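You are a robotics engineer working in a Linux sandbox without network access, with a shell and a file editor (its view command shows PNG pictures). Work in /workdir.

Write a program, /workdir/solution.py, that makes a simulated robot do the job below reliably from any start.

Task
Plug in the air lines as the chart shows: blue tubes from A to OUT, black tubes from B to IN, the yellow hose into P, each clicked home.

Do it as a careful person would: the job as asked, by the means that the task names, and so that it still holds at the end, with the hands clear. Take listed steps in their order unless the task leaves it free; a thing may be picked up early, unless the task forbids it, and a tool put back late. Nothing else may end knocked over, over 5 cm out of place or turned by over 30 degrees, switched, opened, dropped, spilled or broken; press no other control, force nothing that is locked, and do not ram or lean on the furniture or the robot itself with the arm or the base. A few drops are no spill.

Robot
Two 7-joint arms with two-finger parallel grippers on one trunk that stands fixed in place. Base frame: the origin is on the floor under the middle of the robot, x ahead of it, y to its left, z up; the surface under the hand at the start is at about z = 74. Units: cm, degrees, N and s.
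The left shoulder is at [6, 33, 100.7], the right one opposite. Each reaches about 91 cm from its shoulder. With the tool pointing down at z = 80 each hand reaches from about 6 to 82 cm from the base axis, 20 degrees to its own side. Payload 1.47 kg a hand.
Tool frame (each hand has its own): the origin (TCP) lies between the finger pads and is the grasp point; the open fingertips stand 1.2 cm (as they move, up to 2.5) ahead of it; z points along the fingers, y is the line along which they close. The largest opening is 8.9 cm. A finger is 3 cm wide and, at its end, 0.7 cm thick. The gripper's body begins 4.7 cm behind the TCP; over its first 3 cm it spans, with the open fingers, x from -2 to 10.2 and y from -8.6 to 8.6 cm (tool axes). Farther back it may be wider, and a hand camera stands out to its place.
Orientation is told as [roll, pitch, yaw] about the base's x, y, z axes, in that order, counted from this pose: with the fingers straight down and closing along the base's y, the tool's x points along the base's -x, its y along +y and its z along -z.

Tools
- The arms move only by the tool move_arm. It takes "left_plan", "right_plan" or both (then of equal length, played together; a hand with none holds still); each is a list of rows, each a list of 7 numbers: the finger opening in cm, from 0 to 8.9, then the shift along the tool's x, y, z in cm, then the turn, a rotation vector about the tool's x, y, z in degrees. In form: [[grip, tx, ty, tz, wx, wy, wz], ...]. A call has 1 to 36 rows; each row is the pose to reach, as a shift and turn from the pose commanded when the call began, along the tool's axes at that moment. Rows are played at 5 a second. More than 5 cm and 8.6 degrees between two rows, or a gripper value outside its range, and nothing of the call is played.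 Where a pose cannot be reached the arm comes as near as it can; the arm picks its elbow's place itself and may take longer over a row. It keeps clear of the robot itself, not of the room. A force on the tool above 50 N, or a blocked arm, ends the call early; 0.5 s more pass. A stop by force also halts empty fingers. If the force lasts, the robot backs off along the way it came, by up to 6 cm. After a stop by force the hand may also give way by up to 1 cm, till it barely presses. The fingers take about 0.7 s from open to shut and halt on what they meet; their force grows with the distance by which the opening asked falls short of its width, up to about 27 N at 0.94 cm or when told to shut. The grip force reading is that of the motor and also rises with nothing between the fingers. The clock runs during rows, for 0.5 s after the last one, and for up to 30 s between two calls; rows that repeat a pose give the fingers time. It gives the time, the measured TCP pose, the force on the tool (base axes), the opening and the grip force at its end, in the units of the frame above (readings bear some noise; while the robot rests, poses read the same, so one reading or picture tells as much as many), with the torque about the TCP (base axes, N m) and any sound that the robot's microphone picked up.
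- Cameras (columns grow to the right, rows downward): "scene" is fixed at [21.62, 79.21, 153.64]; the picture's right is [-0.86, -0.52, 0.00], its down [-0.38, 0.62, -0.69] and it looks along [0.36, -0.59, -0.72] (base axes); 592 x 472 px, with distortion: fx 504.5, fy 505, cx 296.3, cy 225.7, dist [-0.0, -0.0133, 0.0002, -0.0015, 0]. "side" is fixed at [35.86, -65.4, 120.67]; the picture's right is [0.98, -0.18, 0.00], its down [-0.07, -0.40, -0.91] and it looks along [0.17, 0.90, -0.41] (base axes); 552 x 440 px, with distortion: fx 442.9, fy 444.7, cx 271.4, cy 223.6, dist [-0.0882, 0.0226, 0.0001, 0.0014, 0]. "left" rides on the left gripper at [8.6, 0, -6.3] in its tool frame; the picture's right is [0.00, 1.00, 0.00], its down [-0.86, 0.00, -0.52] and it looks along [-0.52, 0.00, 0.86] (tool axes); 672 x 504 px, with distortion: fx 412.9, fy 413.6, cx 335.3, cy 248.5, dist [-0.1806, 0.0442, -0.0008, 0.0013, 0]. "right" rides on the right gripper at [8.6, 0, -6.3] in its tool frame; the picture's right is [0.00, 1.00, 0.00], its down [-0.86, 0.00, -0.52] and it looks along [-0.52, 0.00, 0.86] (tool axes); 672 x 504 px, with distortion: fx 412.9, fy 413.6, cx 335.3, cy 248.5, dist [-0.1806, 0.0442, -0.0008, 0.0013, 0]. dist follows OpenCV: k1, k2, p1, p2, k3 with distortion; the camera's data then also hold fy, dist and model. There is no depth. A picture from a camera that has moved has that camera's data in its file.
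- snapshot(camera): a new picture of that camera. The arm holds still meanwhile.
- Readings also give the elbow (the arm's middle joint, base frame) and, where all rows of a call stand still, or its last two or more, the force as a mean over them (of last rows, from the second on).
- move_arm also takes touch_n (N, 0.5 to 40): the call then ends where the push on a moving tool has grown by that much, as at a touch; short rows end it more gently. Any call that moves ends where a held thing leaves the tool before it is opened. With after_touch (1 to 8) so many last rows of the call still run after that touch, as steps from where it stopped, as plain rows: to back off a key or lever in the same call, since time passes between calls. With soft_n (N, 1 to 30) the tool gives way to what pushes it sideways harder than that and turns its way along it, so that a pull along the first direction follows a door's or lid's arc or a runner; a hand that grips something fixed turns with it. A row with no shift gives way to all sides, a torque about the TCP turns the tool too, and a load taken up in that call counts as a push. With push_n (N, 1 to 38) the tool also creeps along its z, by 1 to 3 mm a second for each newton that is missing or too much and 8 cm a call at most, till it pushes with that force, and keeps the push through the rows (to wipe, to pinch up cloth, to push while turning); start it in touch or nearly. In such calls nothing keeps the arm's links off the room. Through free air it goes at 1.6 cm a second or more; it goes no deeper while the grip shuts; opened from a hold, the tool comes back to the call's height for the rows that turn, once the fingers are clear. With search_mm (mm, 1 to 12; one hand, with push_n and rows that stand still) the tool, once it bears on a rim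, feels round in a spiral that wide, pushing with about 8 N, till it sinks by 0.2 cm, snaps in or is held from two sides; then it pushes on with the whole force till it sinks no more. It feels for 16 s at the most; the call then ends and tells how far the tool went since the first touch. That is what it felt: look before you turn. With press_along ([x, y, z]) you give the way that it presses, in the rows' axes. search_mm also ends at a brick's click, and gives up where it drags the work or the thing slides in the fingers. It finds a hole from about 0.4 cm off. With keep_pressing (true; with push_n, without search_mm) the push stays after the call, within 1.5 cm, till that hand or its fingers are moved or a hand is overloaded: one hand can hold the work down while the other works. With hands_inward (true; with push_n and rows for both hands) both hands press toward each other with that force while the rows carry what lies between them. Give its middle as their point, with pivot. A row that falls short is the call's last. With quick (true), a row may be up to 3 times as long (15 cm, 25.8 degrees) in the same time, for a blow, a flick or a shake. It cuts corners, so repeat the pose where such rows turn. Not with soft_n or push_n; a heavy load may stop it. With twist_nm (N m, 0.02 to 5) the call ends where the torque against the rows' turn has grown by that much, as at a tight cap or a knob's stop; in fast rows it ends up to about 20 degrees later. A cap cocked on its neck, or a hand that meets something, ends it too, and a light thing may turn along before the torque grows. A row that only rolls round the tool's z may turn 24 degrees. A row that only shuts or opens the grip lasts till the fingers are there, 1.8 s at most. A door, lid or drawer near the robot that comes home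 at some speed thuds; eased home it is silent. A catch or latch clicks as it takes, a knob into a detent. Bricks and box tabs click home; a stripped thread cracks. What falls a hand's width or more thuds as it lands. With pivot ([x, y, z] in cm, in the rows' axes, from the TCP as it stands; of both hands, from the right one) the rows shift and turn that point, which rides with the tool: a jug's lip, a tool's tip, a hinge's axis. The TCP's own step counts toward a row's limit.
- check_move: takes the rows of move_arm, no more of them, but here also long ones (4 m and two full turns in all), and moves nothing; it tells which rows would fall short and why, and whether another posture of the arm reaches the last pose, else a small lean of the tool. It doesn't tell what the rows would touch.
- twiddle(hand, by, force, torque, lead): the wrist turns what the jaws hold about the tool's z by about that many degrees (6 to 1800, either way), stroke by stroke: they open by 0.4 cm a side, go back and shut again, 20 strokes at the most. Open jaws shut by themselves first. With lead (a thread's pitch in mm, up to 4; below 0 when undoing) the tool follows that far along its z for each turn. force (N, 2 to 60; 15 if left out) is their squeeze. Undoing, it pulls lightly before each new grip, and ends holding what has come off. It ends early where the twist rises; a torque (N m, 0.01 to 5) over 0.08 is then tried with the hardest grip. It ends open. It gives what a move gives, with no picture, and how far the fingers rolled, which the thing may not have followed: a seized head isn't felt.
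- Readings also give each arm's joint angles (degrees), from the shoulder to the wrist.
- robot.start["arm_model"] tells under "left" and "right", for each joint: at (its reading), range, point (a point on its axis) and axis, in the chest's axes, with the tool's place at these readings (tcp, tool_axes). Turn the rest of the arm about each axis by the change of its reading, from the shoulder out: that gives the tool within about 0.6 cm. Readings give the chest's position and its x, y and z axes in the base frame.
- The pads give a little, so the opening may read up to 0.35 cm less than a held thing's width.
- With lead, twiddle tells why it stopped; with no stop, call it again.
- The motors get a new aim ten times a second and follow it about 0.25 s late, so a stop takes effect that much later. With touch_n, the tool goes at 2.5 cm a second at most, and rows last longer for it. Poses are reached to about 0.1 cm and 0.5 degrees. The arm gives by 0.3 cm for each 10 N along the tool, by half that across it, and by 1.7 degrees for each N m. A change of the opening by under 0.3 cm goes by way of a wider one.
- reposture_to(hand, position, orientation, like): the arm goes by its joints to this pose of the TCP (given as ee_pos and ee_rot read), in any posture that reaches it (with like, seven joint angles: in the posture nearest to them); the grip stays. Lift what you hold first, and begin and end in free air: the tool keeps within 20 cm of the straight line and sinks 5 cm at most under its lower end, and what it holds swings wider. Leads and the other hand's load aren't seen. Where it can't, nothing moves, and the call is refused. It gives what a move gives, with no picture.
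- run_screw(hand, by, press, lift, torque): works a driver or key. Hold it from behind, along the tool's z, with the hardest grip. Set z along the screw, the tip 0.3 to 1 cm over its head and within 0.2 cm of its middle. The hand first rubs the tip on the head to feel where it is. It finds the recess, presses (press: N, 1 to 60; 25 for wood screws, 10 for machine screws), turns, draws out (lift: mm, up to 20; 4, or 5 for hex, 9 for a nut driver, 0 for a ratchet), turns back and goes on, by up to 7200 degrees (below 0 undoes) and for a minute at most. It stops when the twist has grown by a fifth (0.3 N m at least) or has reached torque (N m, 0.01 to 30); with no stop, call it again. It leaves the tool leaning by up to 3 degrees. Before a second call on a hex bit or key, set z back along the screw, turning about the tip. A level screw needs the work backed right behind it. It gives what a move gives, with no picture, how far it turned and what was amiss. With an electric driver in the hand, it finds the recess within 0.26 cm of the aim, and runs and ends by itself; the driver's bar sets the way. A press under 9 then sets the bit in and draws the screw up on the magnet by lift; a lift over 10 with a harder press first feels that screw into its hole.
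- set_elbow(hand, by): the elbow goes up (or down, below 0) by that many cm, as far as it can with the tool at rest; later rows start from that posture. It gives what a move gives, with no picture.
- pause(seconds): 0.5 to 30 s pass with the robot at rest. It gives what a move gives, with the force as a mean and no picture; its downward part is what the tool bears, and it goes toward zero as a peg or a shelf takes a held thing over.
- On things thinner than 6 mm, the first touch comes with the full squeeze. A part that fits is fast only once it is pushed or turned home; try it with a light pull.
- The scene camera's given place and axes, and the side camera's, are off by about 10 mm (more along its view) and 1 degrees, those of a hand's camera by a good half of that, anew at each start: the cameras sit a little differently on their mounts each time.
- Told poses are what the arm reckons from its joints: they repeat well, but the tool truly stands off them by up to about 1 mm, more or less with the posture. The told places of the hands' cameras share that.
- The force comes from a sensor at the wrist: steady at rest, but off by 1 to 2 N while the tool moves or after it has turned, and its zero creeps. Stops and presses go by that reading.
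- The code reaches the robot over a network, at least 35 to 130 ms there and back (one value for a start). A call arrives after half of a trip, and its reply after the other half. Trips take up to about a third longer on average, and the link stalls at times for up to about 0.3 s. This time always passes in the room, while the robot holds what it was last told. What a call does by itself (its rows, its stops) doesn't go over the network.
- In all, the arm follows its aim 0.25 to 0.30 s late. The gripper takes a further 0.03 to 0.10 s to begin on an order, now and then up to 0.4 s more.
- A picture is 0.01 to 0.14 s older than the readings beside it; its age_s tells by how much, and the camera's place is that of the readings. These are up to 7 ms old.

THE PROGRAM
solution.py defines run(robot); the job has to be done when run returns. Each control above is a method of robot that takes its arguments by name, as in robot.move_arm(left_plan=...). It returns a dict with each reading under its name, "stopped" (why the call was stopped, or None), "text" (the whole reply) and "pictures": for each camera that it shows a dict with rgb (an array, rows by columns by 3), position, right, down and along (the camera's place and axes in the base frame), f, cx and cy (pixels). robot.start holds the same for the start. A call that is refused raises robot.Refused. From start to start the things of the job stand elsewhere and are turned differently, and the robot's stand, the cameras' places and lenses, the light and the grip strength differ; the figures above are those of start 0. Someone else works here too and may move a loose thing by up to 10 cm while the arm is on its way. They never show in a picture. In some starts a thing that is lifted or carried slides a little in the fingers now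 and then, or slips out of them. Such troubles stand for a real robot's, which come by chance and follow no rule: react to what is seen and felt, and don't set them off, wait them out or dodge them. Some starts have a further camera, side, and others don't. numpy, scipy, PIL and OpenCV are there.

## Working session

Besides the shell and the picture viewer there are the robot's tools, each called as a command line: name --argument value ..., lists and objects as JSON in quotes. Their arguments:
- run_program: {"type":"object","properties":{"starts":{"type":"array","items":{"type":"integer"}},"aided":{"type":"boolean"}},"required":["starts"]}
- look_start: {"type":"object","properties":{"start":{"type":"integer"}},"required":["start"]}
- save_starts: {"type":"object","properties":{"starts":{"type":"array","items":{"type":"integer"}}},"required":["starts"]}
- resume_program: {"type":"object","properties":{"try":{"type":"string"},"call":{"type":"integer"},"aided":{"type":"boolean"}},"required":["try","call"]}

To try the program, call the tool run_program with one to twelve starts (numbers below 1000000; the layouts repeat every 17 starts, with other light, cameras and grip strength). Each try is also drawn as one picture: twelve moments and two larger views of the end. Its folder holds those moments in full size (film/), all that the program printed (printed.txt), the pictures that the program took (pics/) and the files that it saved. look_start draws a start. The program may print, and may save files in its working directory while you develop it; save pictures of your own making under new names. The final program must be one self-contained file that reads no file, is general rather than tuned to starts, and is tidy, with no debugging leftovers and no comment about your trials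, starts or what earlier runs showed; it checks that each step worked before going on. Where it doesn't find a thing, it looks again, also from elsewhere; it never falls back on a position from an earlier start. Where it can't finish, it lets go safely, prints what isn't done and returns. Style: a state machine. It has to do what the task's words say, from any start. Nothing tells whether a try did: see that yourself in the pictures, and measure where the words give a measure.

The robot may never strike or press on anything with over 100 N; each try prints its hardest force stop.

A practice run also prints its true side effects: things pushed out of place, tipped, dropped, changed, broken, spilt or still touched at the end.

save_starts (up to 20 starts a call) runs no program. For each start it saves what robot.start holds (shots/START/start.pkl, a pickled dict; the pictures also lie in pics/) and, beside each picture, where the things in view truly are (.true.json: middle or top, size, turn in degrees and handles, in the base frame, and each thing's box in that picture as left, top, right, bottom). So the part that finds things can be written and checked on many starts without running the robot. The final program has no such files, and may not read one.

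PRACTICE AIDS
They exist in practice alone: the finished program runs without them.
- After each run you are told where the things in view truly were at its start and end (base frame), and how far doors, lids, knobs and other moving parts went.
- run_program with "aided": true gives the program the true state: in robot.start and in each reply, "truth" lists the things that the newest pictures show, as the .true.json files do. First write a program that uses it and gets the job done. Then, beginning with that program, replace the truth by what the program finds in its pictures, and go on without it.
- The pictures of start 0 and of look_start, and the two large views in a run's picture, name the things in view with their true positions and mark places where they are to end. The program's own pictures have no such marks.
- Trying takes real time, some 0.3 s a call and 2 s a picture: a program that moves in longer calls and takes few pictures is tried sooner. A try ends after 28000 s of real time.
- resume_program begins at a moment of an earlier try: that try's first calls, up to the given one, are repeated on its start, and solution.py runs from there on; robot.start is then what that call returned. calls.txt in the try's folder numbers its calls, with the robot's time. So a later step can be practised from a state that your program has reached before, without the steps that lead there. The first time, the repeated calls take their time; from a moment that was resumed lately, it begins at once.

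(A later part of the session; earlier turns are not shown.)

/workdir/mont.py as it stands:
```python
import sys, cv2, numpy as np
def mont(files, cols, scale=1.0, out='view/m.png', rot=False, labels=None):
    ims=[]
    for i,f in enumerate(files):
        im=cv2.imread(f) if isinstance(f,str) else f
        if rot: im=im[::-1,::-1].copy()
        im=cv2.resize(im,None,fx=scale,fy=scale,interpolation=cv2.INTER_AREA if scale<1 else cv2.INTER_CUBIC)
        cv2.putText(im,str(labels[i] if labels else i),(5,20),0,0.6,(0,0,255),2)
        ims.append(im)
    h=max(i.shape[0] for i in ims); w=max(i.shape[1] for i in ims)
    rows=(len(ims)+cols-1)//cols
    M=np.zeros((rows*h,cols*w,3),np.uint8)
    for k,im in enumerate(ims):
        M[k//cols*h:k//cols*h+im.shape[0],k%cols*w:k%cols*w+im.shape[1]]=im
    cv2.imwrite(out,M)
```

View /workdir/view/a.png

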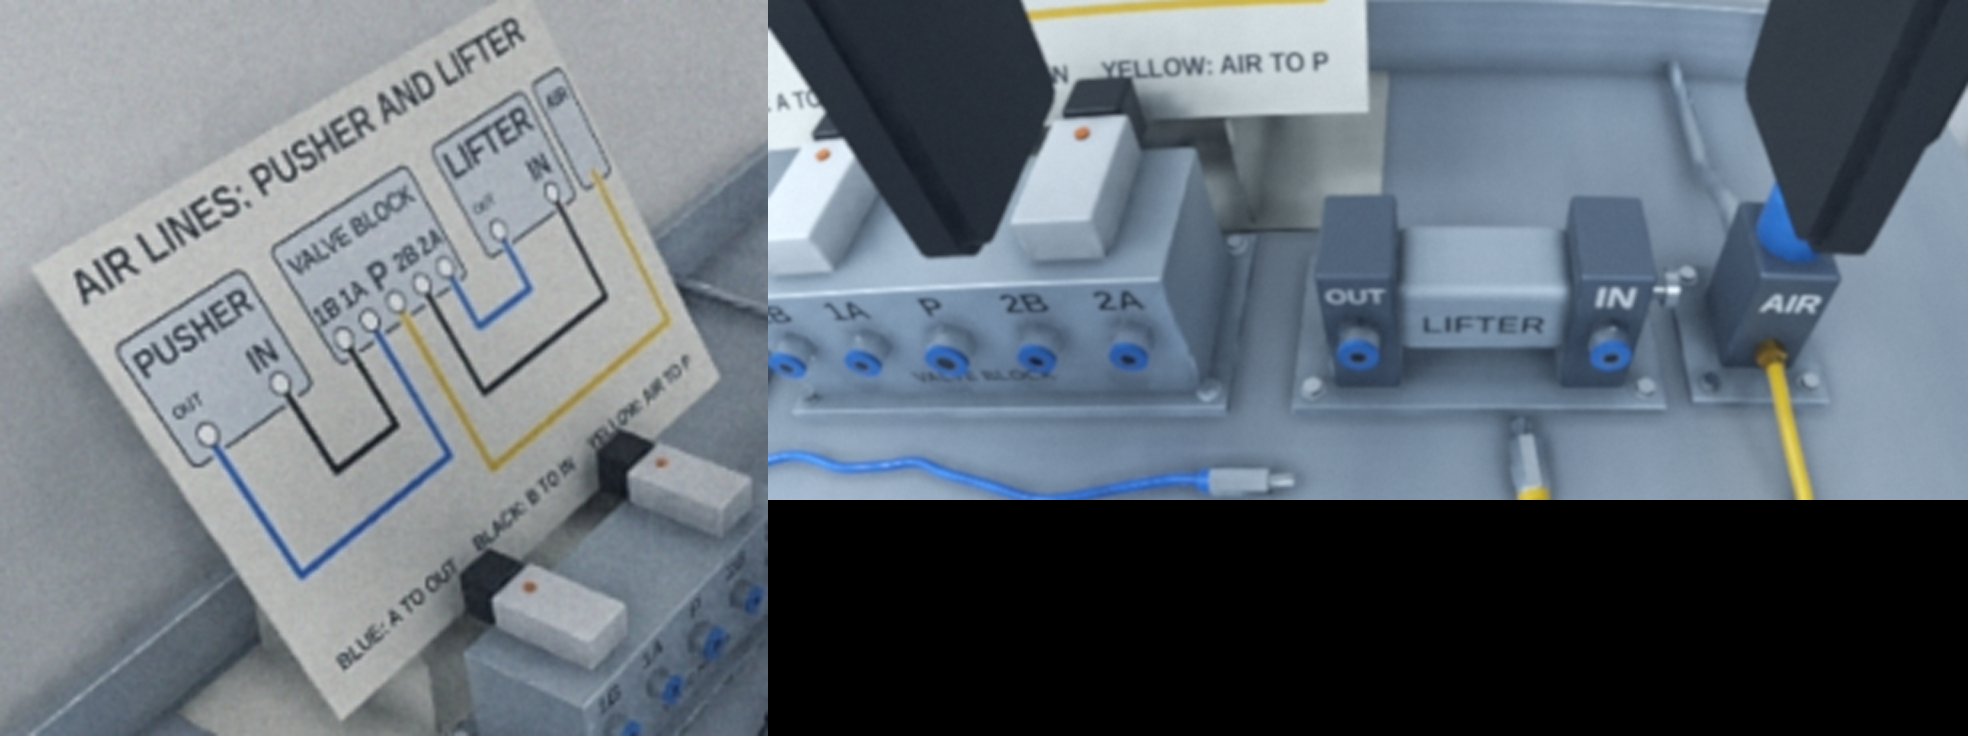

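```bash
cd /workdir; cat > devlib.py <<'E'
import numpy as np, cv2, pickle, time
from scipy.spatial.transform import Rotation as Rot
R0=np.diag([-1.,1,-1])
def RPY(r,p,y): return Rot.from_euler('xyz',[r,p,y],degrees=True).as_matrix()@R0
class Dev:
    def __init__(s,robot):
        s.r=robot; s.last=robot.start; s.grip={h:min(8.9,robot.start[h+'_gripper_width']+0.01) for h in('left','right')}; s.log=[]; s.t=time.time()
    def pose(s,h): return np.array(s.last[h+'_ee_pos'],float),RPY(*s.last[h+'_ee_rot'])
    def note(s,tag,rep,full=False):
        if 'left_ee_pos' in rep: s.last=rep
        print('##',tag,'real %.1f'%(time.time()-s.t),'pics',list(rep.get('pictures',{})),'stopped',rep.get('stopped')); s.t=time.time()
        if full: print(rep['text'])
        return rep
    def rows(s,h,pts,grip=None,v=3.0,w=8.0):
        p0,Ra=s.pose(h); g=s.grip[h] if grip is None else grip; s.grip[h]=g
        out=[];p,R=p0,Ra
        for q,Q in pts:
            q=np.array(q,float); rv=Rot.from_matrix(R.T@Q).as_rotvec()
            n=max(1,int(np.ceil(max(np.linalg.norm(q-p)/v,np.degrees(np.linalg.norm(rv))/w))))
            for i in range(1,n+1):
                pi=p+(q-p)*i/n; Ri=R@Rot.from_rotvec(rv*i/n).as_matrix()
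                out.append([g,*(Ra.T@(pi-p0)),*Rot.from_matrix(Ra.T@Ri).as_rotvec(degrees=True)])
            p,R=q,Q
        return [[float(x) for x in r] for r in out]
    def go(s,h,pts,grip=None,v=3.0,w=8.0,hold=0,full=False,**kw):
        rows=s.rows(h,pts,grip,v,w); rows+= [rows[-1]]*hold
        rep=s.note('go',s.r.move_arm(**{h+'_plan':rows},**kw),full)
        print('   ',h,rep['time_s'],rep[h+'_ee_pos'],rep[h+'_ee_rot'],'F',rep[h+'_force'],'T',rep[h+'_ft_torque'],'w',rep[h+'_gripper_width'],rep[h+'_finger_force'],'q',rep[h+'_joint angles'])
        return rep
    def snap(s,c):
        rep=s.note('snap '+c,s.r.snapshot(camera=c)); s.log.append((c,rep)); pickle.dump(s.log,open('log.pkl','wb')); return rep['pictures'][c]
E
cat > e1.py <<'E'
def run(robot):
    d=Dev(robot); L='left'
    print(robot.start.keys())
    d.go(L,[((52,30,90),RPY(0,0,0))],full=True); p=d.snap(L); print(d.last['text'])
    d.go(L,[((56,20,82),RPY(0,0,0))]); d.snap(L)
    d.go(L,[((56,36,84),RPY(0,0,0))]); d.snap(L)
    d.go(L,[((50.1,35,84),RPY(0,0,81))],grip=4.0); d.snap(L)
    d.go(L,[((50.05,34.6,77.5),RPY(0,0,81))]); d.snap(L)
    d.go(L,[((50.05,34.6,75.5),RPY(0,0,81))],grip=2.6,v=0.25,touch_n=3,full=True); d.snap(L); d.snap('side'); d.snap('scene')
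    print(robot.check_move(left_plan=[[2,0,0,-5,0,0,0],[2,0,0,-5,0,0,90],[2,0,0,-5,0,0,170],[2,-60,0,-5,0,0,170]]))
E
cat devlib.py e1.py > solution.py
```

```text
(no output)
```

run_program --starts '[0]' --aided true

```text
start 0: the program ran to its end; ended at 12 s after 15 calls; force stops 0; side effects: none; picture: runs/002_start0/film.png
truly, at the start (base frame, cm): blue air tube middle [38.3, 25.3, 74.4]; blue air plug middle [42.6, 3.3, 74.7], turned -169.0 degrees; blue air plug middle [34.1, 47.2, 74.7], turned 11.0 degrees; black air tube middle [57.2, 34.5, 74.4]; black air plug middle [61.0, 12.5, 74.7], turned -174.0 degrees; black air plug middle [51.8, 56.1, 74.7], turned 14.0 degrees; blue air tube middle [46.9, 12.9, 74.4]; blue air plug middle [43.3, -9.1, 74.7], turned 171.0 degrees; blue air plug middle [50.1, 35.0, 74.7], turned -9.0 degrees; black air tube middle [57.6, 27.7, 74.6]; black air plug middle [54.4, 5.5, 74.7], turned 169.0 degrees; black air plug middle [59.4, 49.9, 74.7], turned -3.0 degrees; yellow air hose middle [50.8, -20.2, 74.8]; yellow air plug middle [59.6, -9.3, 74.8], turned -90.0 degrees
truly, at the end (base frame, cm): blue air tube middle [38.3, 25.3, 74.4]; blue air plug middle [42.6, 3.3, 74.7], turned -169.0 degrees; blue air plug middle [34.1, 47.2, 74.7], turned 11.0 degrees; black air tube middle [57.2, 34.5, 74.4]; black air plug middle [61.0, 12.5, 74.7], turned -174.0 degrees; black air plug middle [51.8, 56.1, 74.7], turned 14.0 degrees; blue air tube middle [46.9, 12.9, 74.4]; blue air plug middle [43.3, -9.1, 74.7], turned 171.0 degrees; blue air plug middle [50.1, 35.0, 74.7], turned -9.0 degrees; black air tube middle [57.6, 27.7, 74.6]; black air plug middle [54.4, 5.5, 74.7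], turned 169.0 degrees; black air plug middle [59.4, 49.9, 74.7], turned -3.0 degrees; yellow air hose middle [50.8, -20.2, 74.8]; yellow air plug middle [59.6, -9.3, 74.8], turned -90.0 degrees; air line chart middle [87.2, 14.2, 91.6], turned -90.0 degrees
the shoulder); short by 0.0 cm and 46.0 degrees; no clear posture reaches the last pose from here)', 'left hand would fall short': 'row 3, 4 (row 3: joint 7 at its end (1 is at the shoulder); short by 0.0 cm and 46.0 degrees; no clear posture reaches the last pose from here)', 'truth': [{'name': 'blue air tube', 'centre': [38.3, 25.3, 74.4], 'corners': [[42.1, 5.7, 74.7], [42.1, 5.7, 74.7], [34.6, 44.9, 74.7], [34.6, 44.9, 74.7]], 'top_z': 74.7}, {'name': 'blue air plug', 'centre': [42.6, 3.3, 74.7], 'size': [1.5, 1.5, 4.9], 'yaw': -169.0, 'tilt': 90, 'foot_top_z': [73.7, 75.7]}, {'name': 'blue air plug', 'centre': [34.1, 47.2, 74.7], 'size': [1.5, 1.5, 4.9], 'yaw': 11.0, 'tilt': 90, 'foot_top_z': [73.7, 75.7]}, {'name': 'black air tube', 'centre': [57.2, 34.5, 74.4], 'corners': [[60.8, 14.8, 74.7], [60.8, 14.8, 74.7], [52.4, 53.8, 74.7], [52.4, 53.8, 74.7]], 'top_z': 74.7}, {'name': 'black air plug', 'centre': [61.0, 12.5, 74.7], 'size': [1.5, 1.5, 4.9], 'yaw': -174.0, 'tilt': 90, 'foot_top_z': [73.7, 75.7]}, {'name': 'black air plug', 'centre': [51.8, 56.1, 74.7], 'size': [1.5, 1.5, 4.9], 'yaw': 14.0, 'tilt': 90, 'foot_top_z': [73.7, 75.7]}, {'name': 'blue air tube', 'centre': [46.9, 12.9, 74.4], 'corners': [[43.7, -6.8, 74.7], [49.8, 32.7, 74.7], [49.8, 32.7, 74.7], [43.7, -6.8, 74.7]], 'top_z': 74.7}, {'name': 'blue air plug', 'centre': [43.3, -9.1, 74.7], 'size': [1.5, 1.5, 4.9], 'yaw': 171.0, 'tilt': 90, 'foot_top_z': [73.7, 75.7]}, {'name': 'blue air plug', 'centre': [50.1, 35.0, 74.7], 'size': [1.5, 1.5, 4.9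], 'yaw': -9.0, 'tilt': 90, 'foot_top_z': [73.7, 75.7]}, {'name': 'black air tube', 'centre': [57.6, 27.7, 74.6], 'corners': [[54.8, 7.9, 74.7], [59.3, 47.6, 74.7], [59.3, 47.6, 74.7], [54.8, 7.9, 74.7]], 'top_z': 74.9}, {'name': 'black air plug', 'centre': [54.4, 5.5, 74.7], 'size': [1.5, 1.5, 4.9], 'yaw': 169.0, 'tilt': 90, 'foot_top_z': [73.7, 75.7]}, {'name': 'black air plug', 'centre': [59.4, 49.9, 74.7], 'size': [1.5, 1.5, 4.9], 'yaw': -3.0, 'tilt': 90, 'foot_top_z': [73.7, 75.7]}, {'name': 'yellow air hose', 'centre': [50.8, -20.2, 74.8], 'corners': [[44.1, -25.4, 74.4], [66.8, -27.5, 77.0], [57.3, -9.3, 74.8], [44.0, -11.5, 74.4]], 'top_z': 77.1}, {'name': 'yellow air plug', 'centre': [59.6, -9.3, 74.8], 'size': [1.8, 1.8, 4.9], 'yaw': -90.0, 'tilt': 90, 'foot_top_z': [73.7, 76.0]}, {'name': 'air line chart', 'centre': [87.2, 14.2, 91.6], 'size': [42.0, 17.3, 35.1], 'yaw': -90.0, 'tilt': 0, 'foot_top_z': [74.0, 109.1]}], 'pictures': {}}
```

```bash
cd /workdir; ls -R runs/002_start0 | head -60; cut -c1-420 runs/002_start0/printed.txt; cat runs/002_start0/calls.txt | cut -c1-200
```

```text
runs/002_start0:
calls.txt
film
film.png
log.pkl
pics
printed.txt
solution.py

runs/002_start0/film:
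00_0s.png
01_0s.png
02_6s.png
03_6s.png
04_6s.png
05_12s.png
06_12s.png
07_12s.png
08_12s.png
09_12s.png
10_12s.png
11_12s.png

runs/002_start0/pics:
000_left.json
000_left.png
000_right.json
000_right.png
000_scene.json
000_scene.png
000_side.json
000_side.png
002_left.json
002_left.png
004_left.json
004_left.png
007_left.json
007_left.png
009_left.json
009_left.png
011_left.json
011_left.png
014_left.json
014_left.png
015_side.json
015_side.png
016_scene.json
016_scene.png
dict_keys(['stopped', 'text', 'time_s', 'left_ee_pos', 'left_ee_rot', 'left_force', 'left_ft_torque', 'left_gripper_width', 'left_finger_force', 'left_joint angles', 'left_elbow', 'right_ee_pos', 'right_ee_rot', 'right_force', 'right_ft_torque', 'right_gripper_width', 'right_finger_force', 'right_joint angles', 'right_elbow', 'chest position', 'chest axes', 'truth', 'pictures', 'arm_model'])
## go real 1.7 pics [] stopped None
time_s: 2.8
left_ee_pos: [51.99, 30.07, 90.03]
left_ee_rot: [0.0, -0.1, 0.0]
left_force: [0.1, 0.0, 0.2]
left_ft_torque: [0.01, 0.03, 0.0]
left_gripper_width: 8.89
left_finger_force: 0.0
left_joint angles: [104.2, -47.7, -86.4, 121.3, -51.0, 71.9, -139.5]
left_elbow: [16.31, 52.5, 120.72]
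right_ee_pos: [38.45, -7.43, 110.3]
right_ee_rot: [0.0, 0.0, -0.1]
right_force: [-0.2, 0.0, 0.0]
right_ft_torque: [0.01, -0.04, 0.01]
right_gripper_width: 8.89
right_finger_force: 0.0
right_joint angles: [40.4, -12.3, -1.9, 107.6, -0.4, 84.7, -141.3]
right_elbow: [5.31, -33.8, 130.41]
left joints allow a turn about the tool's z of: [40.0, -340.0]
chest position: [0.0, -0.0, 100.71]
chest axes: [[1.0, 0.0, 0.0], [0.0, 1.0, 0.0], [0.0, 0.0, 1.0]]
    left 2.8 [51.99, 30.07, 90.03] [0.0, -0.1, 0.0] F [0.1, 0.0, 0.2] T [0.01, 0.03, 0.0] w 8.89 0.0 q [104.2, -47.7, -86.4, 121.3, -51.0, 71.9, -139.5]
## snap left real 1.5 pics ['left'] stopped None
time_s: 2.8
left_ee_pos: [51.99, 30.07, 90.03]
left_ee_rot: [0.0, -0.1, 0.0]
left_force: [0.1, 0.0, 0.2]
left_ft_torque: [0.01, 0.03, 0.0]
left_gripper_width: 8.89
left_finger_force: 0.0
left_joint angles: [104.2, -47.7, -86.4, 121.3, -51.0, 71.9, -139.5]
left_elbow: [16.31, 52.5, 120.72]
right_ee_pos: [38.45, -7.43, 110.3]
right_ee_rot: [0.0, 0.0, -0.1]
right_force: [-0.2, 0.0, 0.0]
right_ft_torque: [0.01, -0.04, 0.01]
right_gripper_width: 8.89
right_finger_force: 0.0
right_joint angles: [40.4, -12.3, -1.9, 107.6, -0.4, 84.7, -141.3]
right_elbow: [5.31, -33.8, 130.41]
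left joints allow a turn about the tool's z of: [40.0, -340.0]
chest position: [0.0, -0.0, 100.71]
chest axes: [[1.0, 0.0, 0.0], [0.0, 1.0, 0.0], [0.0, 0.0, 1.0]]
## go real 1.0 pics [] stopped None
    left 4.4 [56.08, 20.01, 81.89] [0.1, 0.0, 0.1] F [0.1, -0.2, -0.5] T [0.03, 0.02, 0.01] w 8.89 0.0 q [131.9, -52.7, -105.3, 112.3, -57.9, 65.0, -128.2]
## snap left real 1.3 pics ['left'] stopped None
## go real 1.2 pics [] stopped None
    left 6.2 [55.98, 35.91, 84.1] [-0.1, -0.2, 0.0] F [-0.1, -0.2, 0.2] T [0.04, 0.0, 0.0] w 8.89 0.1 q [109.0, -51.9, -99.7, 115.6, -57.3, 67.1, -145.6]
## snap left real 1.8 pics ['left'] stopped None
## go real 1.6 pics [] stopped None
    left 9.1 [50.09, 35.09, 83.95] [0.2, -0.2, 81.3] F [0.2, -0.2, 0.0] T [0.03, 0.06, -0.03] w 3.95 0.0 q [99.8, -32.8, -98.9, 130.1, -42.4, 53.0, -70.5]
## snap left real 1.2 pics ['left'] stopped None
## go real 0.8 pics [] stopped None
    left 10.3 [49.99, 34.57, 77.52] [0.2, 0.3, 80.6] F [0.2, -0.2, 0.1] T [0.02, 0.06, -0.02] w 3.95 0.1 q [110.3, -37.8, -112.5, 131.1, -51.6, 46.0, -65.3]
## snap left real 1.0 pics ['left'] stopped None
## go real 1.2 pics [] stopped stopped in row 6 (left hand): the force on the tool changed by as much as was asked; the commanded pose now lies on the row's line, as far along as the tool got
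time_s: 12.2
left_ee_pos: [50.08, 34.53, 76.54]
left_ee_rot: [-0.1, 0.0, 80.8]
left_force: [0.0, 0.0, 0.6]
left_ft_torque: [0.02, -0.01, 0.0]
left_gripper_width: 2.55
left_finger_force: 0.1
left_joint angles: [111.9, -38.6, -114.6, 131.1, -53.7, 44.7, -63.7]
left_elbow: [17.91, 49.82, 122.2]
right_ee_pos: [38.45, -7.42, 110.29]
right_ee_rot: [0.0, 0.0, -0.1]
right_force: [0.0, 0.0, -0.2]
right_ft_torque: [0.01, 0.0, 0.0]
right_gripper_width: 8.89
right_finger_force: 0.1
right_joint angles: [40.4, -12.2, -1.9, 107.6, -0.4, 84.7, -141.3]
right_elbow: [5.31, -33.8, 130.41]
left joints allow a turn about the tool's z of: [120.0, -270.0]
chest position: [0.0, -0.0, 100.71]
chest axes: [[1.0, 0.0, 0.0], [0.0, 1.0, 0.0], [0.0, 0.0, 1.0]]
stopped in row 6 (left hand): the force on the tool changed by as much as was asked; the commanded pose now lies on the row's line, as far along as the tool got
    left 12.2 [50.08, 34.53, 76.54] [-0.1, 0.0, 80.8] F [0.0, 0.0, 0.6] T [0.02, -0.01, 0.0] w 2.55 0.1 q [111.9, -38.6, -114.6, 131.1, -53.7, 44.7, -63.7]
## snap left real 1.4 pics ['left'] stopped None
## snap side real 1.1 pics ['side'] stopped None
## snap scene real 1.3 pics ['scene'] stopped None
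{'stopped': None, 'text': 'left hand would fall short: row 3, 4 (row 3: joint 7 at its end (1 is at the shoulder); short by 0.0 cm and 46.0 degrees; no clear posture reaches the last pose from here)', 'left hand would fall short': 'row 3, 4 (row 3: joint 7 at its end (1 is at the shoulder); short by 0.0 cm and 46.0 degrees; no clear posture reaches the last pose from here)', 'truth': [{'name': 'blue air tube', 'centr
1 2.8 s move_arm
2 2.8 s snapshot
3 4.4 s move_arm
4 4.4 s snapshot
5 6.2 s move_arm
6 6.3 s snapshot
7 9.1 s move_arm
8 9.1 s snapshot
9 10.3 s move_arm
10 10.3 s snapshot
11 12.2 s move_arm
12 12.2 s snapshot
13 12.3 s snapshot
14 12.3 s snapshot
15 12.4 s check_move
```

```bash
cd /workdir; python3 -c "
from mont import *
import glob
mont(sorted(glob.glob('runs/002_start0/pics/*_left.png'))[1:],3,1,'view/a.png',rot=True)
"
```

```text
(no output)
```

View /workdir/view/a.png

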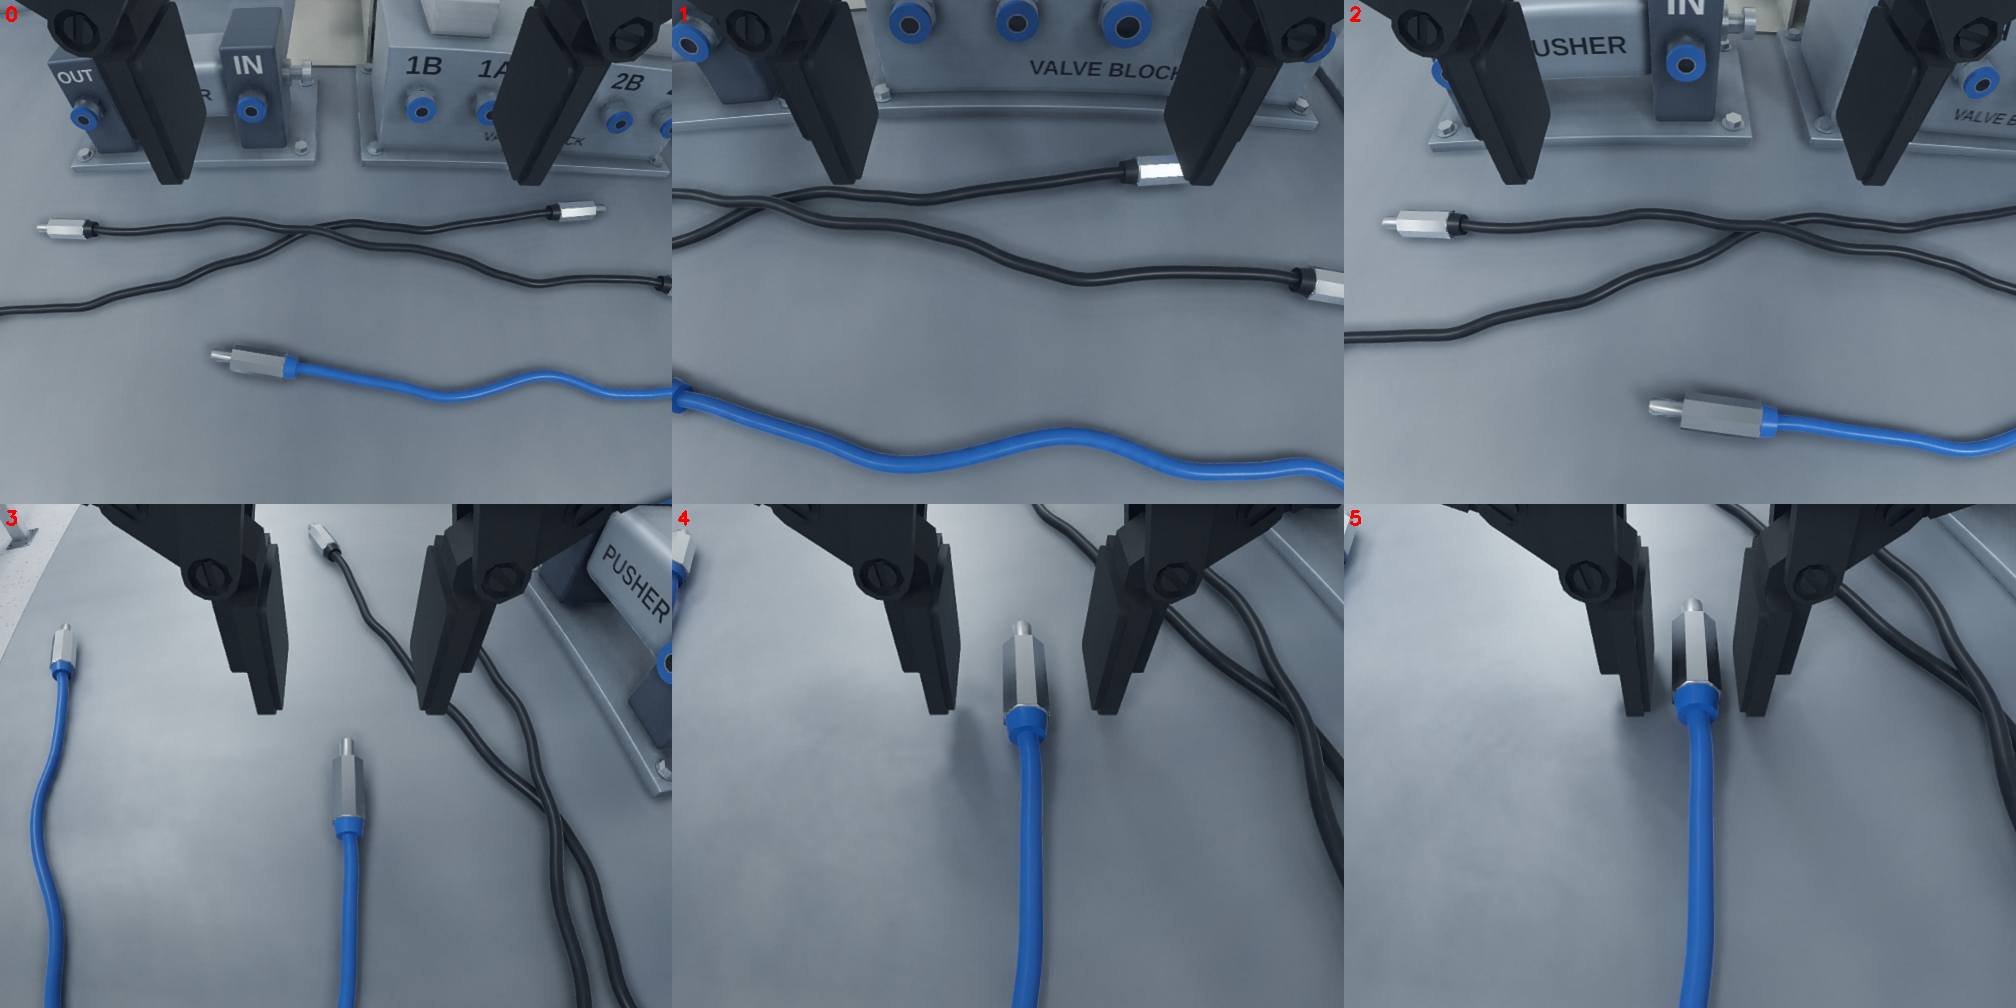

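View /workdir/runs/002_start0/film.png

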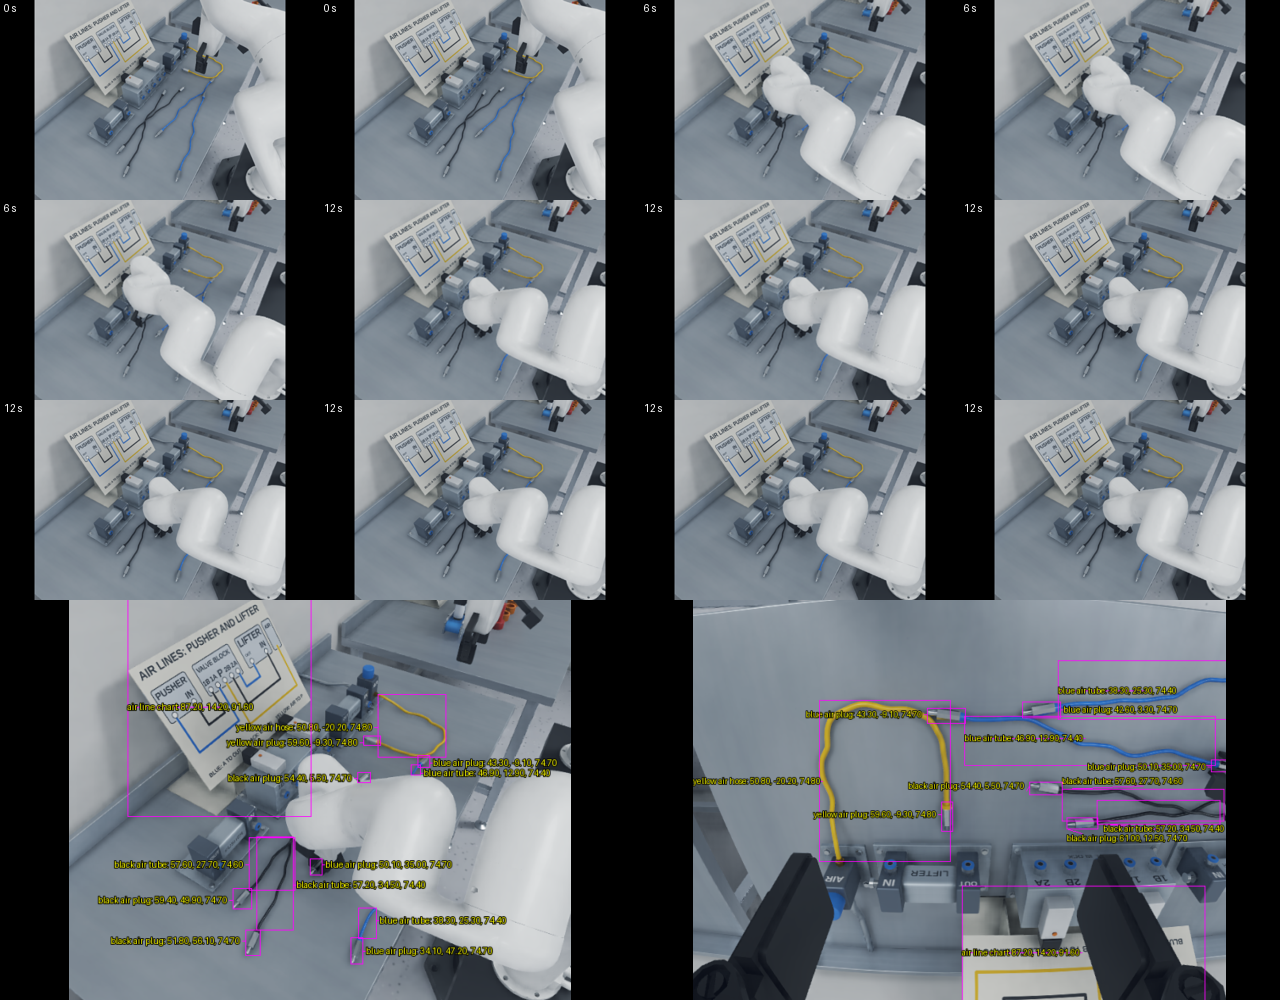

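```bash
cd /workdir; python3 -c "
from mont import *
a=cv2.imread('runs/002_start0/pics/004_left.png')[::-1,::-1][0:110,190:530]
b=cv2.imread('runs/002_start0/pics/007_left.png')[::-1,::-1][0:110,290:630+40][:,:340]
c=cv2.imread('runs/002_start0/pics/002_left.png')[::-1,::-1][50:160,190:530]
d=cv2.imread('runs/002_start0/pics/007_left.png')[::-1,::-1][350:460,250:590]
mont([a,b,c,d],2,2.9,'view/a.png')
"
```

```text
(no output)
```

View /workdir/view/a.png

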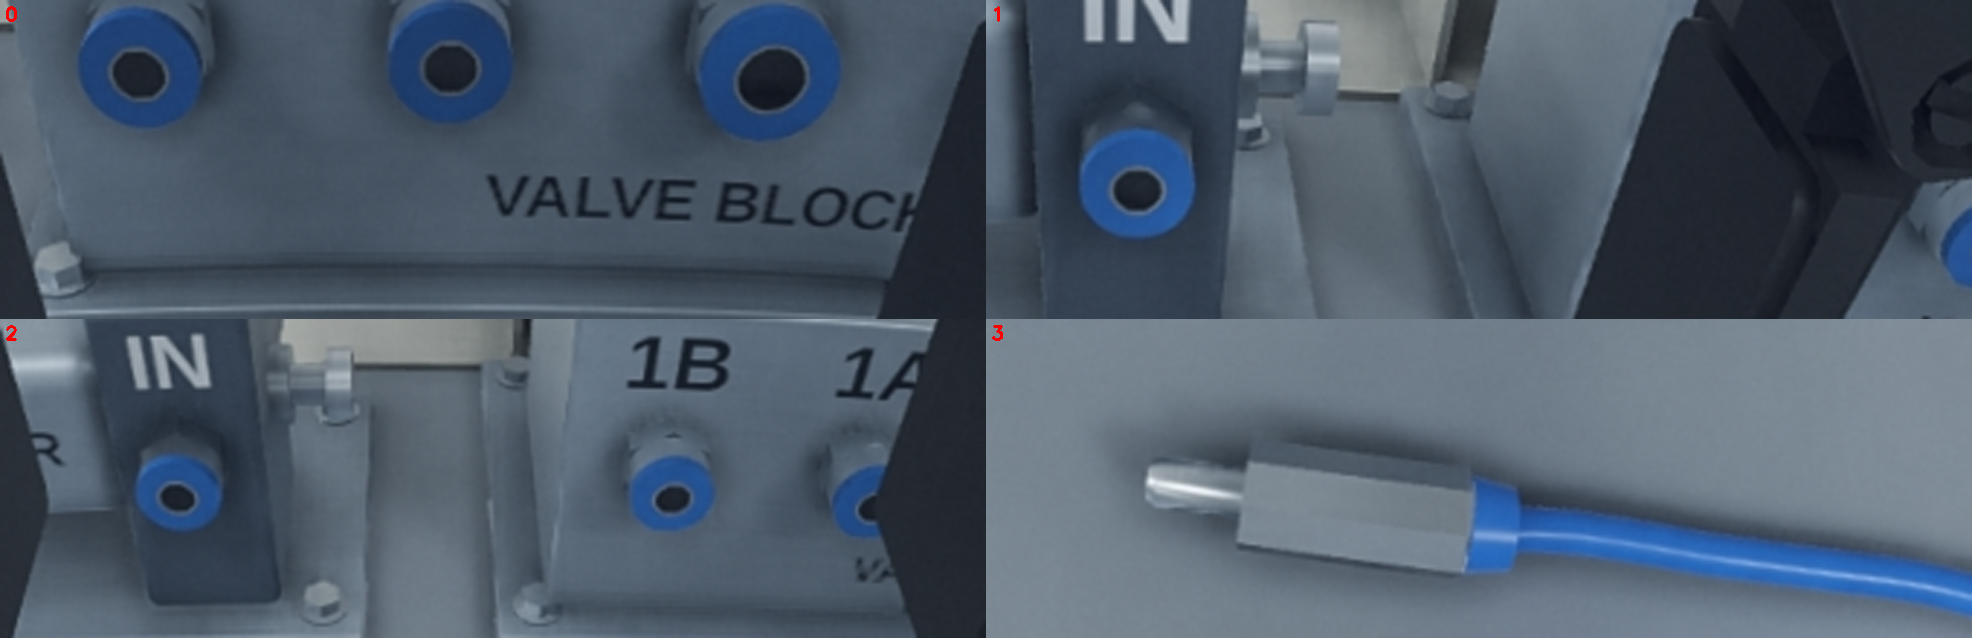

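```bash
cd /workdir; cat > e2.py <<'E'
def lookat(tgt,dist,r,p,y,vpx=0):
    R=RPY(r,p,y); al=R@np.array([-0.52,0,0.855]); dn=R@np.array([-0.855,0,-0.52])
    d=al+vpx*dn; d/=np.linalg.norm(d)
    c=np.array(tgt)-dist*d
    return c-R@np.array([8.6,0,-6.3]),R
def run(robot):
    d=Dev(robot); L='left'; Rr='right'
    for tgt,dist,r,p,y in [((65,30,79),34,0,-20,0),((65,22,79),26,0,-35,0),((65,25,79),28,0,-20,30),((65,25,79),28,0,-20,-25),((65,25,79),28,-20,-20,-10),((65,25,79),28,20,-20,10),((65,20,79),28,0,0,0),((65,15,79),22,0,-30,0),((65,42,79),24,0,-30,0)]:
        q,R=lookat(tgt,dist,r,p,y,0.1); print(q)
        d.go(L,[(q,R)]); d.snap(L)
    d.go(L,[((40,45,100),RPY(0,0,0))])
    for tgt,dist,r,p,y in [((65,0,79),34,0,-20,0),((65,5,79),26,0,-35,0),((65,0,79),28,0,-20,20),((65,0,79),28,0,-20,-30),((65,0,79),28,-20,-20,-10),((65,0,79),28,20,-20,10),((65,-3,79),28,0,0,0),((65,10,79),22,0,-30,0),((65,-12,79),24,0,-30,0)]:
        q,R=lookat(tgt,dist,r,p,y,0.1); print(q)
        d.go(Rr,[(q,R)]); d.snap(Rr)
    d.go(Rr,[((40,-15,100),RPY(0,0,0))])
    d.go(L,[((50.05,34.7,84),RPY(0,0,81))],grip=3.0)
    d.go(L,[((50.05,34.7,76.7),RPY(0,0,81))])
    d.go(L,[((50.05,34.7,76.7),RPY(0,0,81))],grip=0,hold=3,full=True); d.snap(L)
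    d.go(L,[((50.05,34.7,84),RPY(0,0,81))]); d.snap(L);d.snap('side')
    d.go(L,[((55,47,84),RPY(0,0,0))],v=2); d.snap(L);d.snap('side'); d.snap(Rr)
    d.go(L,[((59,47,80.8),RPY(0,0,0))],v=2); d.snap(L);d.snap('side'); d.snap('scene')
E
cat devlib.py e2.py > solution.py
```

```text
(no output)
```

run_program --starts '[0]'

```text
start 0: the program ran to its end; ended at 52 s after 53 calls; force stops 0; side effects: air blue tube1b is still touched; picture: runs/003_start0/film.png
truly, at the start (base frame, cm): blue air tube middle [38.3, 25.3, 74.4]; blue air plug middle [42.6, 3.3, 74.7], turned -169.0 degrees; blue air plug middle [34.1, 47.2, 74.7], turned 11.0 degrees; black air tube middle [57.2, 34.5, 74.4]; black air plug middle [61.0, 12.5, 74.7], turned -174.0 degrees; black air plug middle [51.8, 56.1, 74.7], turned 14.0 degrees; blue air tube middle [46.9, 12.9, 74.4]; blue air plug middle [43.3, -9.1, 74.7], turned 171.0 degrees; blue air plug middle [50.1, 35.0, 74.7], turned -9.0 degrees; black air tube middle [57.6, 27.7, 74.6]; black air plug middle [54.4, 5.5, 74.7], turned 169.0 degrees; black air plug middle [59.4, 49.9, 74.7], turned -3.0 degrees; yellow air hose middle [50.8, -20.2, 74.8]; yellow air plug middle [59.6, -9.3, 74.8], turned -90.0 degrees
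truly, at the end (base frame, cm): blue air tube middle [36.5, 30.2, 74.4]; blue air plug middle [43.5, 9.0, 74.7], turned -155.0 degrees; blue air plug middle [33.2, 52.1, 74.7], turned 3.0 degrees; black air tube middle [57.2, 34.5, 74.4]; black air plug middle [61.0, 12.5, 74.7], turned -174.0 degrees; black air plug middle [51.8, 56.1, 74.7], turned 14.0 degrees; blue air tube middle [46.0, 33.2, 75.7]; blue air plug middle [44.0, 12.2, 74.7], turned -170.0 degrees; blue air plug middle [59.4, 46.8, 78.8], turned -90.0 degrees; black air tube middle [57.6, 27.7, 74.6]; black air plug middle [54.4, 5.5, 74.7], turned 169.0 degrees; black air plug middle [59.4, 49.9, 74.7], turned -3.0 degrees; yellow air hose middle [50.8, -20.2, 74.8]; yellow air plug middle [59.6, -9.3, 74.8], turned -90.0 degrees; air line chart middle [87.2, 14.2, 91.6], turned -90.0 degrees
9 0.0 q [-18.4, -24.0, 40.2, 129.0, 16.4, 70.2, -166.3]
## go real 3.9 pics [] stopped None
    left 43.8 [50.06, 34.92, 83.95] [0.4, -0.2, 81.1] F [-0.1, -0.5, 0.3] T [0.07, 0.01, -0.02] w 3.0 0.0 q [105.8, -20.2, -106.9, 131.6, -27.6, 46.1, -81.0]
## go real 1.2 pics [] stopped None
    left 45.0 [50.09, 34.68, 76.7] [-0.2, -0.1, 81.1] F [0.3, -0.2, 0.2] T [0.04, 0.07, -0.03] w 2.96 0.1 q [120.1, -29.1, -123.9, 132.6, -41.6, 37.5, -71.3]
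## go real 2.2 pics [] stopped None
time_s: 46.3
left_ee_pos: [49.94, 34.71, 76.69]
left_ee_rot: [-0.3, -0.1, 81.1]
left_force: [-0.3, -0.2, -0.1]
left_mean force: [-0.05, -0.19, 0.04]
left_ft_torque: [0.02, 0.0, -0.01]
left_gripper_width: 1.41
left_finger_force: 26.8
left_joint angles: [119.8, -28.9, -123.7, 132.9, -41.6, 37.4, -71.3]
left_elbow: [18.1, 45.31, 124.9]
right_ee_pos: [40.01, -14.97, 100.04]
right_ee_rot: [0.1, 0.1, 0.0]
right_force: [-0.2, 0.0, -0.2]
right_mean force: [-0.05, -0.07, -0.14]
right_ft_torque: [0.0, -0.03, 0.01]
right_gripper_width: 8.89
right_finger_force: 0.1
right_joint angles: [-18.5, -23.6, 40.3, 128.7, 16.0, 70.5, -166.1]
right_elbow: [-0.51, -27.21, 129.21]
left joints allow a turn about the tool's z of: [120.0, -270.0]
chest position: [0.0, -0.0, 100.71]
chest axes: [[1.0, 0.0, 0.0], [0.0, 1.0, 0.0], [0.0, 0.0, 1.0]]
    left 46.3 [49.94, 34.71, 76.69] [-0.3, -0.1, 81.1] F [-0.3, -0.2, -0.1] T [0.02, 0.0, -0.01] w 1.41 26.8 q [119.8, -28.9, -123.7, 132.9, -41.6, 37.4, -71.3]
## snap left real 1.9 pics ['left'] stopped None
## go real 2.6 pics [] stopped None
    left 47.6 [50.17, 34.7, 84.04] [0.2, 0.2, 81.1] F [0.0, -0.4, -0.2] T [0.09, 0.04, -0.04] w 1.41 26.7 q [105.9, -20.2, -106.9, 131.5, -27.1, 45.9, -81.2]
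## snap left real 1.4 pics ['left'] stopped None
## snap side real 1.8 pics ['side'] stopped None
## go real 6.5 pics [] stopped None
    left 50.6 [55.07, 47.05, 83.95] [-0.1, 0.1, -0.4] F [0.2, -0.5, -0.1] T [0.07, 0.04, 0.02] w 1.41 26.7 q [101.4, -43.7, -107.7, 114.0, -48.7, 61.0, -163.8]
## snap left real 1.2 pics ['left'] stopped None
## snap side real 1.3 pics ['side'] stopped None
## snap right real 1.3 pics ['right'] stopped None
## go real 2.7 pics [] stopped None
    left 52.2 [58.97, 46.86, 80.82] [0.1, -0.1, 0.2] F [0.1, -0.2, -0.3] T [0.03, 0.03, 0.02] w 1.41 26.9 q [111.4, -49.9, -114.7, 105.9, -52.7, 61.0, -161.5]
## snap left real 1.8 pics ['left'] stopped None
## snap side real 1.1 pics ['side'] stopped None
## snap scene real 1.5 pics ['scene'] stopped None
```

```bash
cd /workdir; python3 -c "
from mont import *
import glob
f=sorted(glob.glob('runs/003_start0/pics/*.png'))[4:]
mont(f[:18],6,0.5,'view/a.png',rot=True)
g=[cv2.imread(x)[::-1,::-1].copy() if ('left' in x or 'right' in x) else cv2.imread(x) for x in f[18:]]
mont(g,3,0.9,'view/b.png')
"; grep -E '^    (left|right)' runs/003_start0/printed.txt | cut -c1-200 | head -20
```

```text
    left 2.2 [46.72, 30.06, 94.56] [0.0, -20.0, -0.1] F [-0.4, -0.3, 0.0] T [0.02, -0.05, 0.01] w 8.89 0.1 q [78.7, -58.6, -62.6, 144.5, -66.5, 65.5, -128.2]
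    left 3.7 [50.95, 22.03, 86.73] [0.2, -34.9, 0.3] F [0.0, 0.2, -0.2] T [-0.03, -0.02, -0.01] w 8.89 0.0 q [99.1, -45.6, -83.7, 146.3, -100.1, 46.3, -94.2]
    left 5.4 [53.49, 18.3, 91.42] [-0.2, -20.0, 29.9] F [0.3, 0.0, 0.1] T [-0.02, 0.05, 0.0] w 8.89 0.1 q [120.8, -39.5, -86.5, 124.3, -65.8, 66.4, -84.7]
    left 7.4 [52.99, 30.62, 91.18] [-0.1, -20.3, -25.1] F [-0.5, -0.2, -0.1] T [0.01, -0.08, 0.02] w 8.89 0.0 q [90.5, -65.3, -78.1, 134.1, -71.8, 62.1, -157.6]
    left 8.6 [53.31, 32.64, 90.38] [-19.9, -19.7, -9.8] F [0.2, -0.2, 0.1] T [0.0, 0.02, 0.02] w 8.89 0.2 q [86.9, -74.2, -82.1, 130.8, -62.9, 59.5, -158.4]
    left 11.4 [53.13, 17.52, 90.2] [20.1, -20.0, 9.8] F [-0.1, 0.0, -0.5] T [0.02, -0.02, -0.01] w 8.89 0.1 q [138.6, -35.8, -97.6, 117.8, -65.8, 78.2, -98.0]
    left 12.9 [56.65, 19.83, 95.18] [-0.1, -0.2, -0.4] F [-0.1, -1.0, 0.6] T [0.13, 0.0, -0.01] w 8.89 0.1 q [128.2, -50.2, -89.4, 102.6, -50.9, 82.2, -132.0]
    left 14.4 [55.45, 15.18, 86.36] [-0.1, -29.7, 0.5] F [0.3, -0.2, 0.3] T [0.01, 0.06, 0.0] w 8.89 0.1 q [123.7, -43.0, -96.3, 130.9, -89.0, 48.1, -96.7]
    left 17.6 [53.59, 41.85, 87.36] [0.2, -30.1, -0.2] F [-0.4, -0.5, -0.4] T [0.05, -0.08, 0.02] w 8.89 0.1 q [75.2, -51.9, -89.1, 140.3, -86.4, 37.7, -135.5]
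    left 19.8 [39.93, 44.89, 99.95] [-0.3, -0.3, 0.0] F [0.3, 0.1, 0.1] T [-0.01, 0.06, -0.01] w 8.89 0.1 q [58.5, -53.4, -56.4, 130.4, -41.9, 86.8, -161.0]
    right 21.8 [46.71, 0.04, 94.55] [0.2, -19.8, 0.2] F [0.5, 0.3, 0.4] T [-0.03, 0.07, -0.01] w 8.89 0.1 q [40.3, 2.4, 2.8, 122.8, -20.2, 41.7, -123.5]
    right 23.2 [51.06, 4.95, 86.83] [-0.3, -35.1, 0.0] F [0.4, 0.0, -0.3] T [0.02, 0.01, 0.02] w 8.89 0.1 q [47.0, 18.7, -2.8, 118.1, -55.6, 28.4, -88.7]
    right 24.8 [52.45, -4.58, 91.19] [0.0, -20.2, 20.0] F [0.2, 0.1, -0.4] T [-0.01, 0.0, 0.0] w 8.89 0.0 q [23.2, 6.5, 9.2, 125.9, -11.0, 28.3, -159.1]
    right 26.9 [53.53, 6.64, 91.31] [0.1, -19.9, -30.4] F [0.4, 0.1, 0.1] T [-0.01, 0.05, -0.02] w 8.89 0.1 q [44.5, 27.8, 1.8, 91.0, -23.8, 58.5, -91.5]
    right 28.9 [53.3, 7.63, 90.36] [-20.1, -20.1, -9.8] F [0.2, 0.1, -0.1] T [-0.02, 0.0, -0.02] w 8.89 0.0 q [48.5, 40.0, 2.7, 72.7, -29.1, 78.1, -107.1]
    right 32.5 [53.16, -7.51, 90.35] [19.9, -20.0, 10.3] F [-0.4, 0.0, -0.1] T [0.0, -0.06, -0.01] w 8.89 0.1 q [-56.0, 39.3, 83.0, 128.8, -48.4, 29.1, -137.3]
    right 34.0 [56.82, -3.03, 95.01] [0.3, 0.5, 0.0] F [-0.2, 0.0, 0.3] T [-0.01, -0.04, 0.0] w 8.89 0.0 q [-15.0, 41.1, 64.6, 85.5, -37.0, 77.3, -127.6]
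    right 35.8 [55.63, 9.86, 86.44] [-0.4, -30.3, -0.1] F [0.7, -0.5, 0.0] T [0.05, 0.05, 0.04] w 8.89 0.0 q [8.4, 40.6, 47.4, 97.2, -71.1, 52.2, -90.2]
    right 38.1 [53.37, -11.95, 87.11] [0.1, -30.1, 0.2] F [0.3, 0.1, -0.3] T [-0.03, 0.01, 0.0] w 8.89 0.0 q [-31.1, 11.2, 55.3, 134.1, -63.3, 22.0, -102.3]
    right 40.3 [40.0, -14.92, 100.03] [0.3, -0.2, -0.1] F [-0.2, -0.3, -0.4] T [0.03, -0.04, 0.0] w 8.89 0.0 q [-18.4, -24.0, 40.2, 129.0, 16.4, 70.2, -166.3]
```

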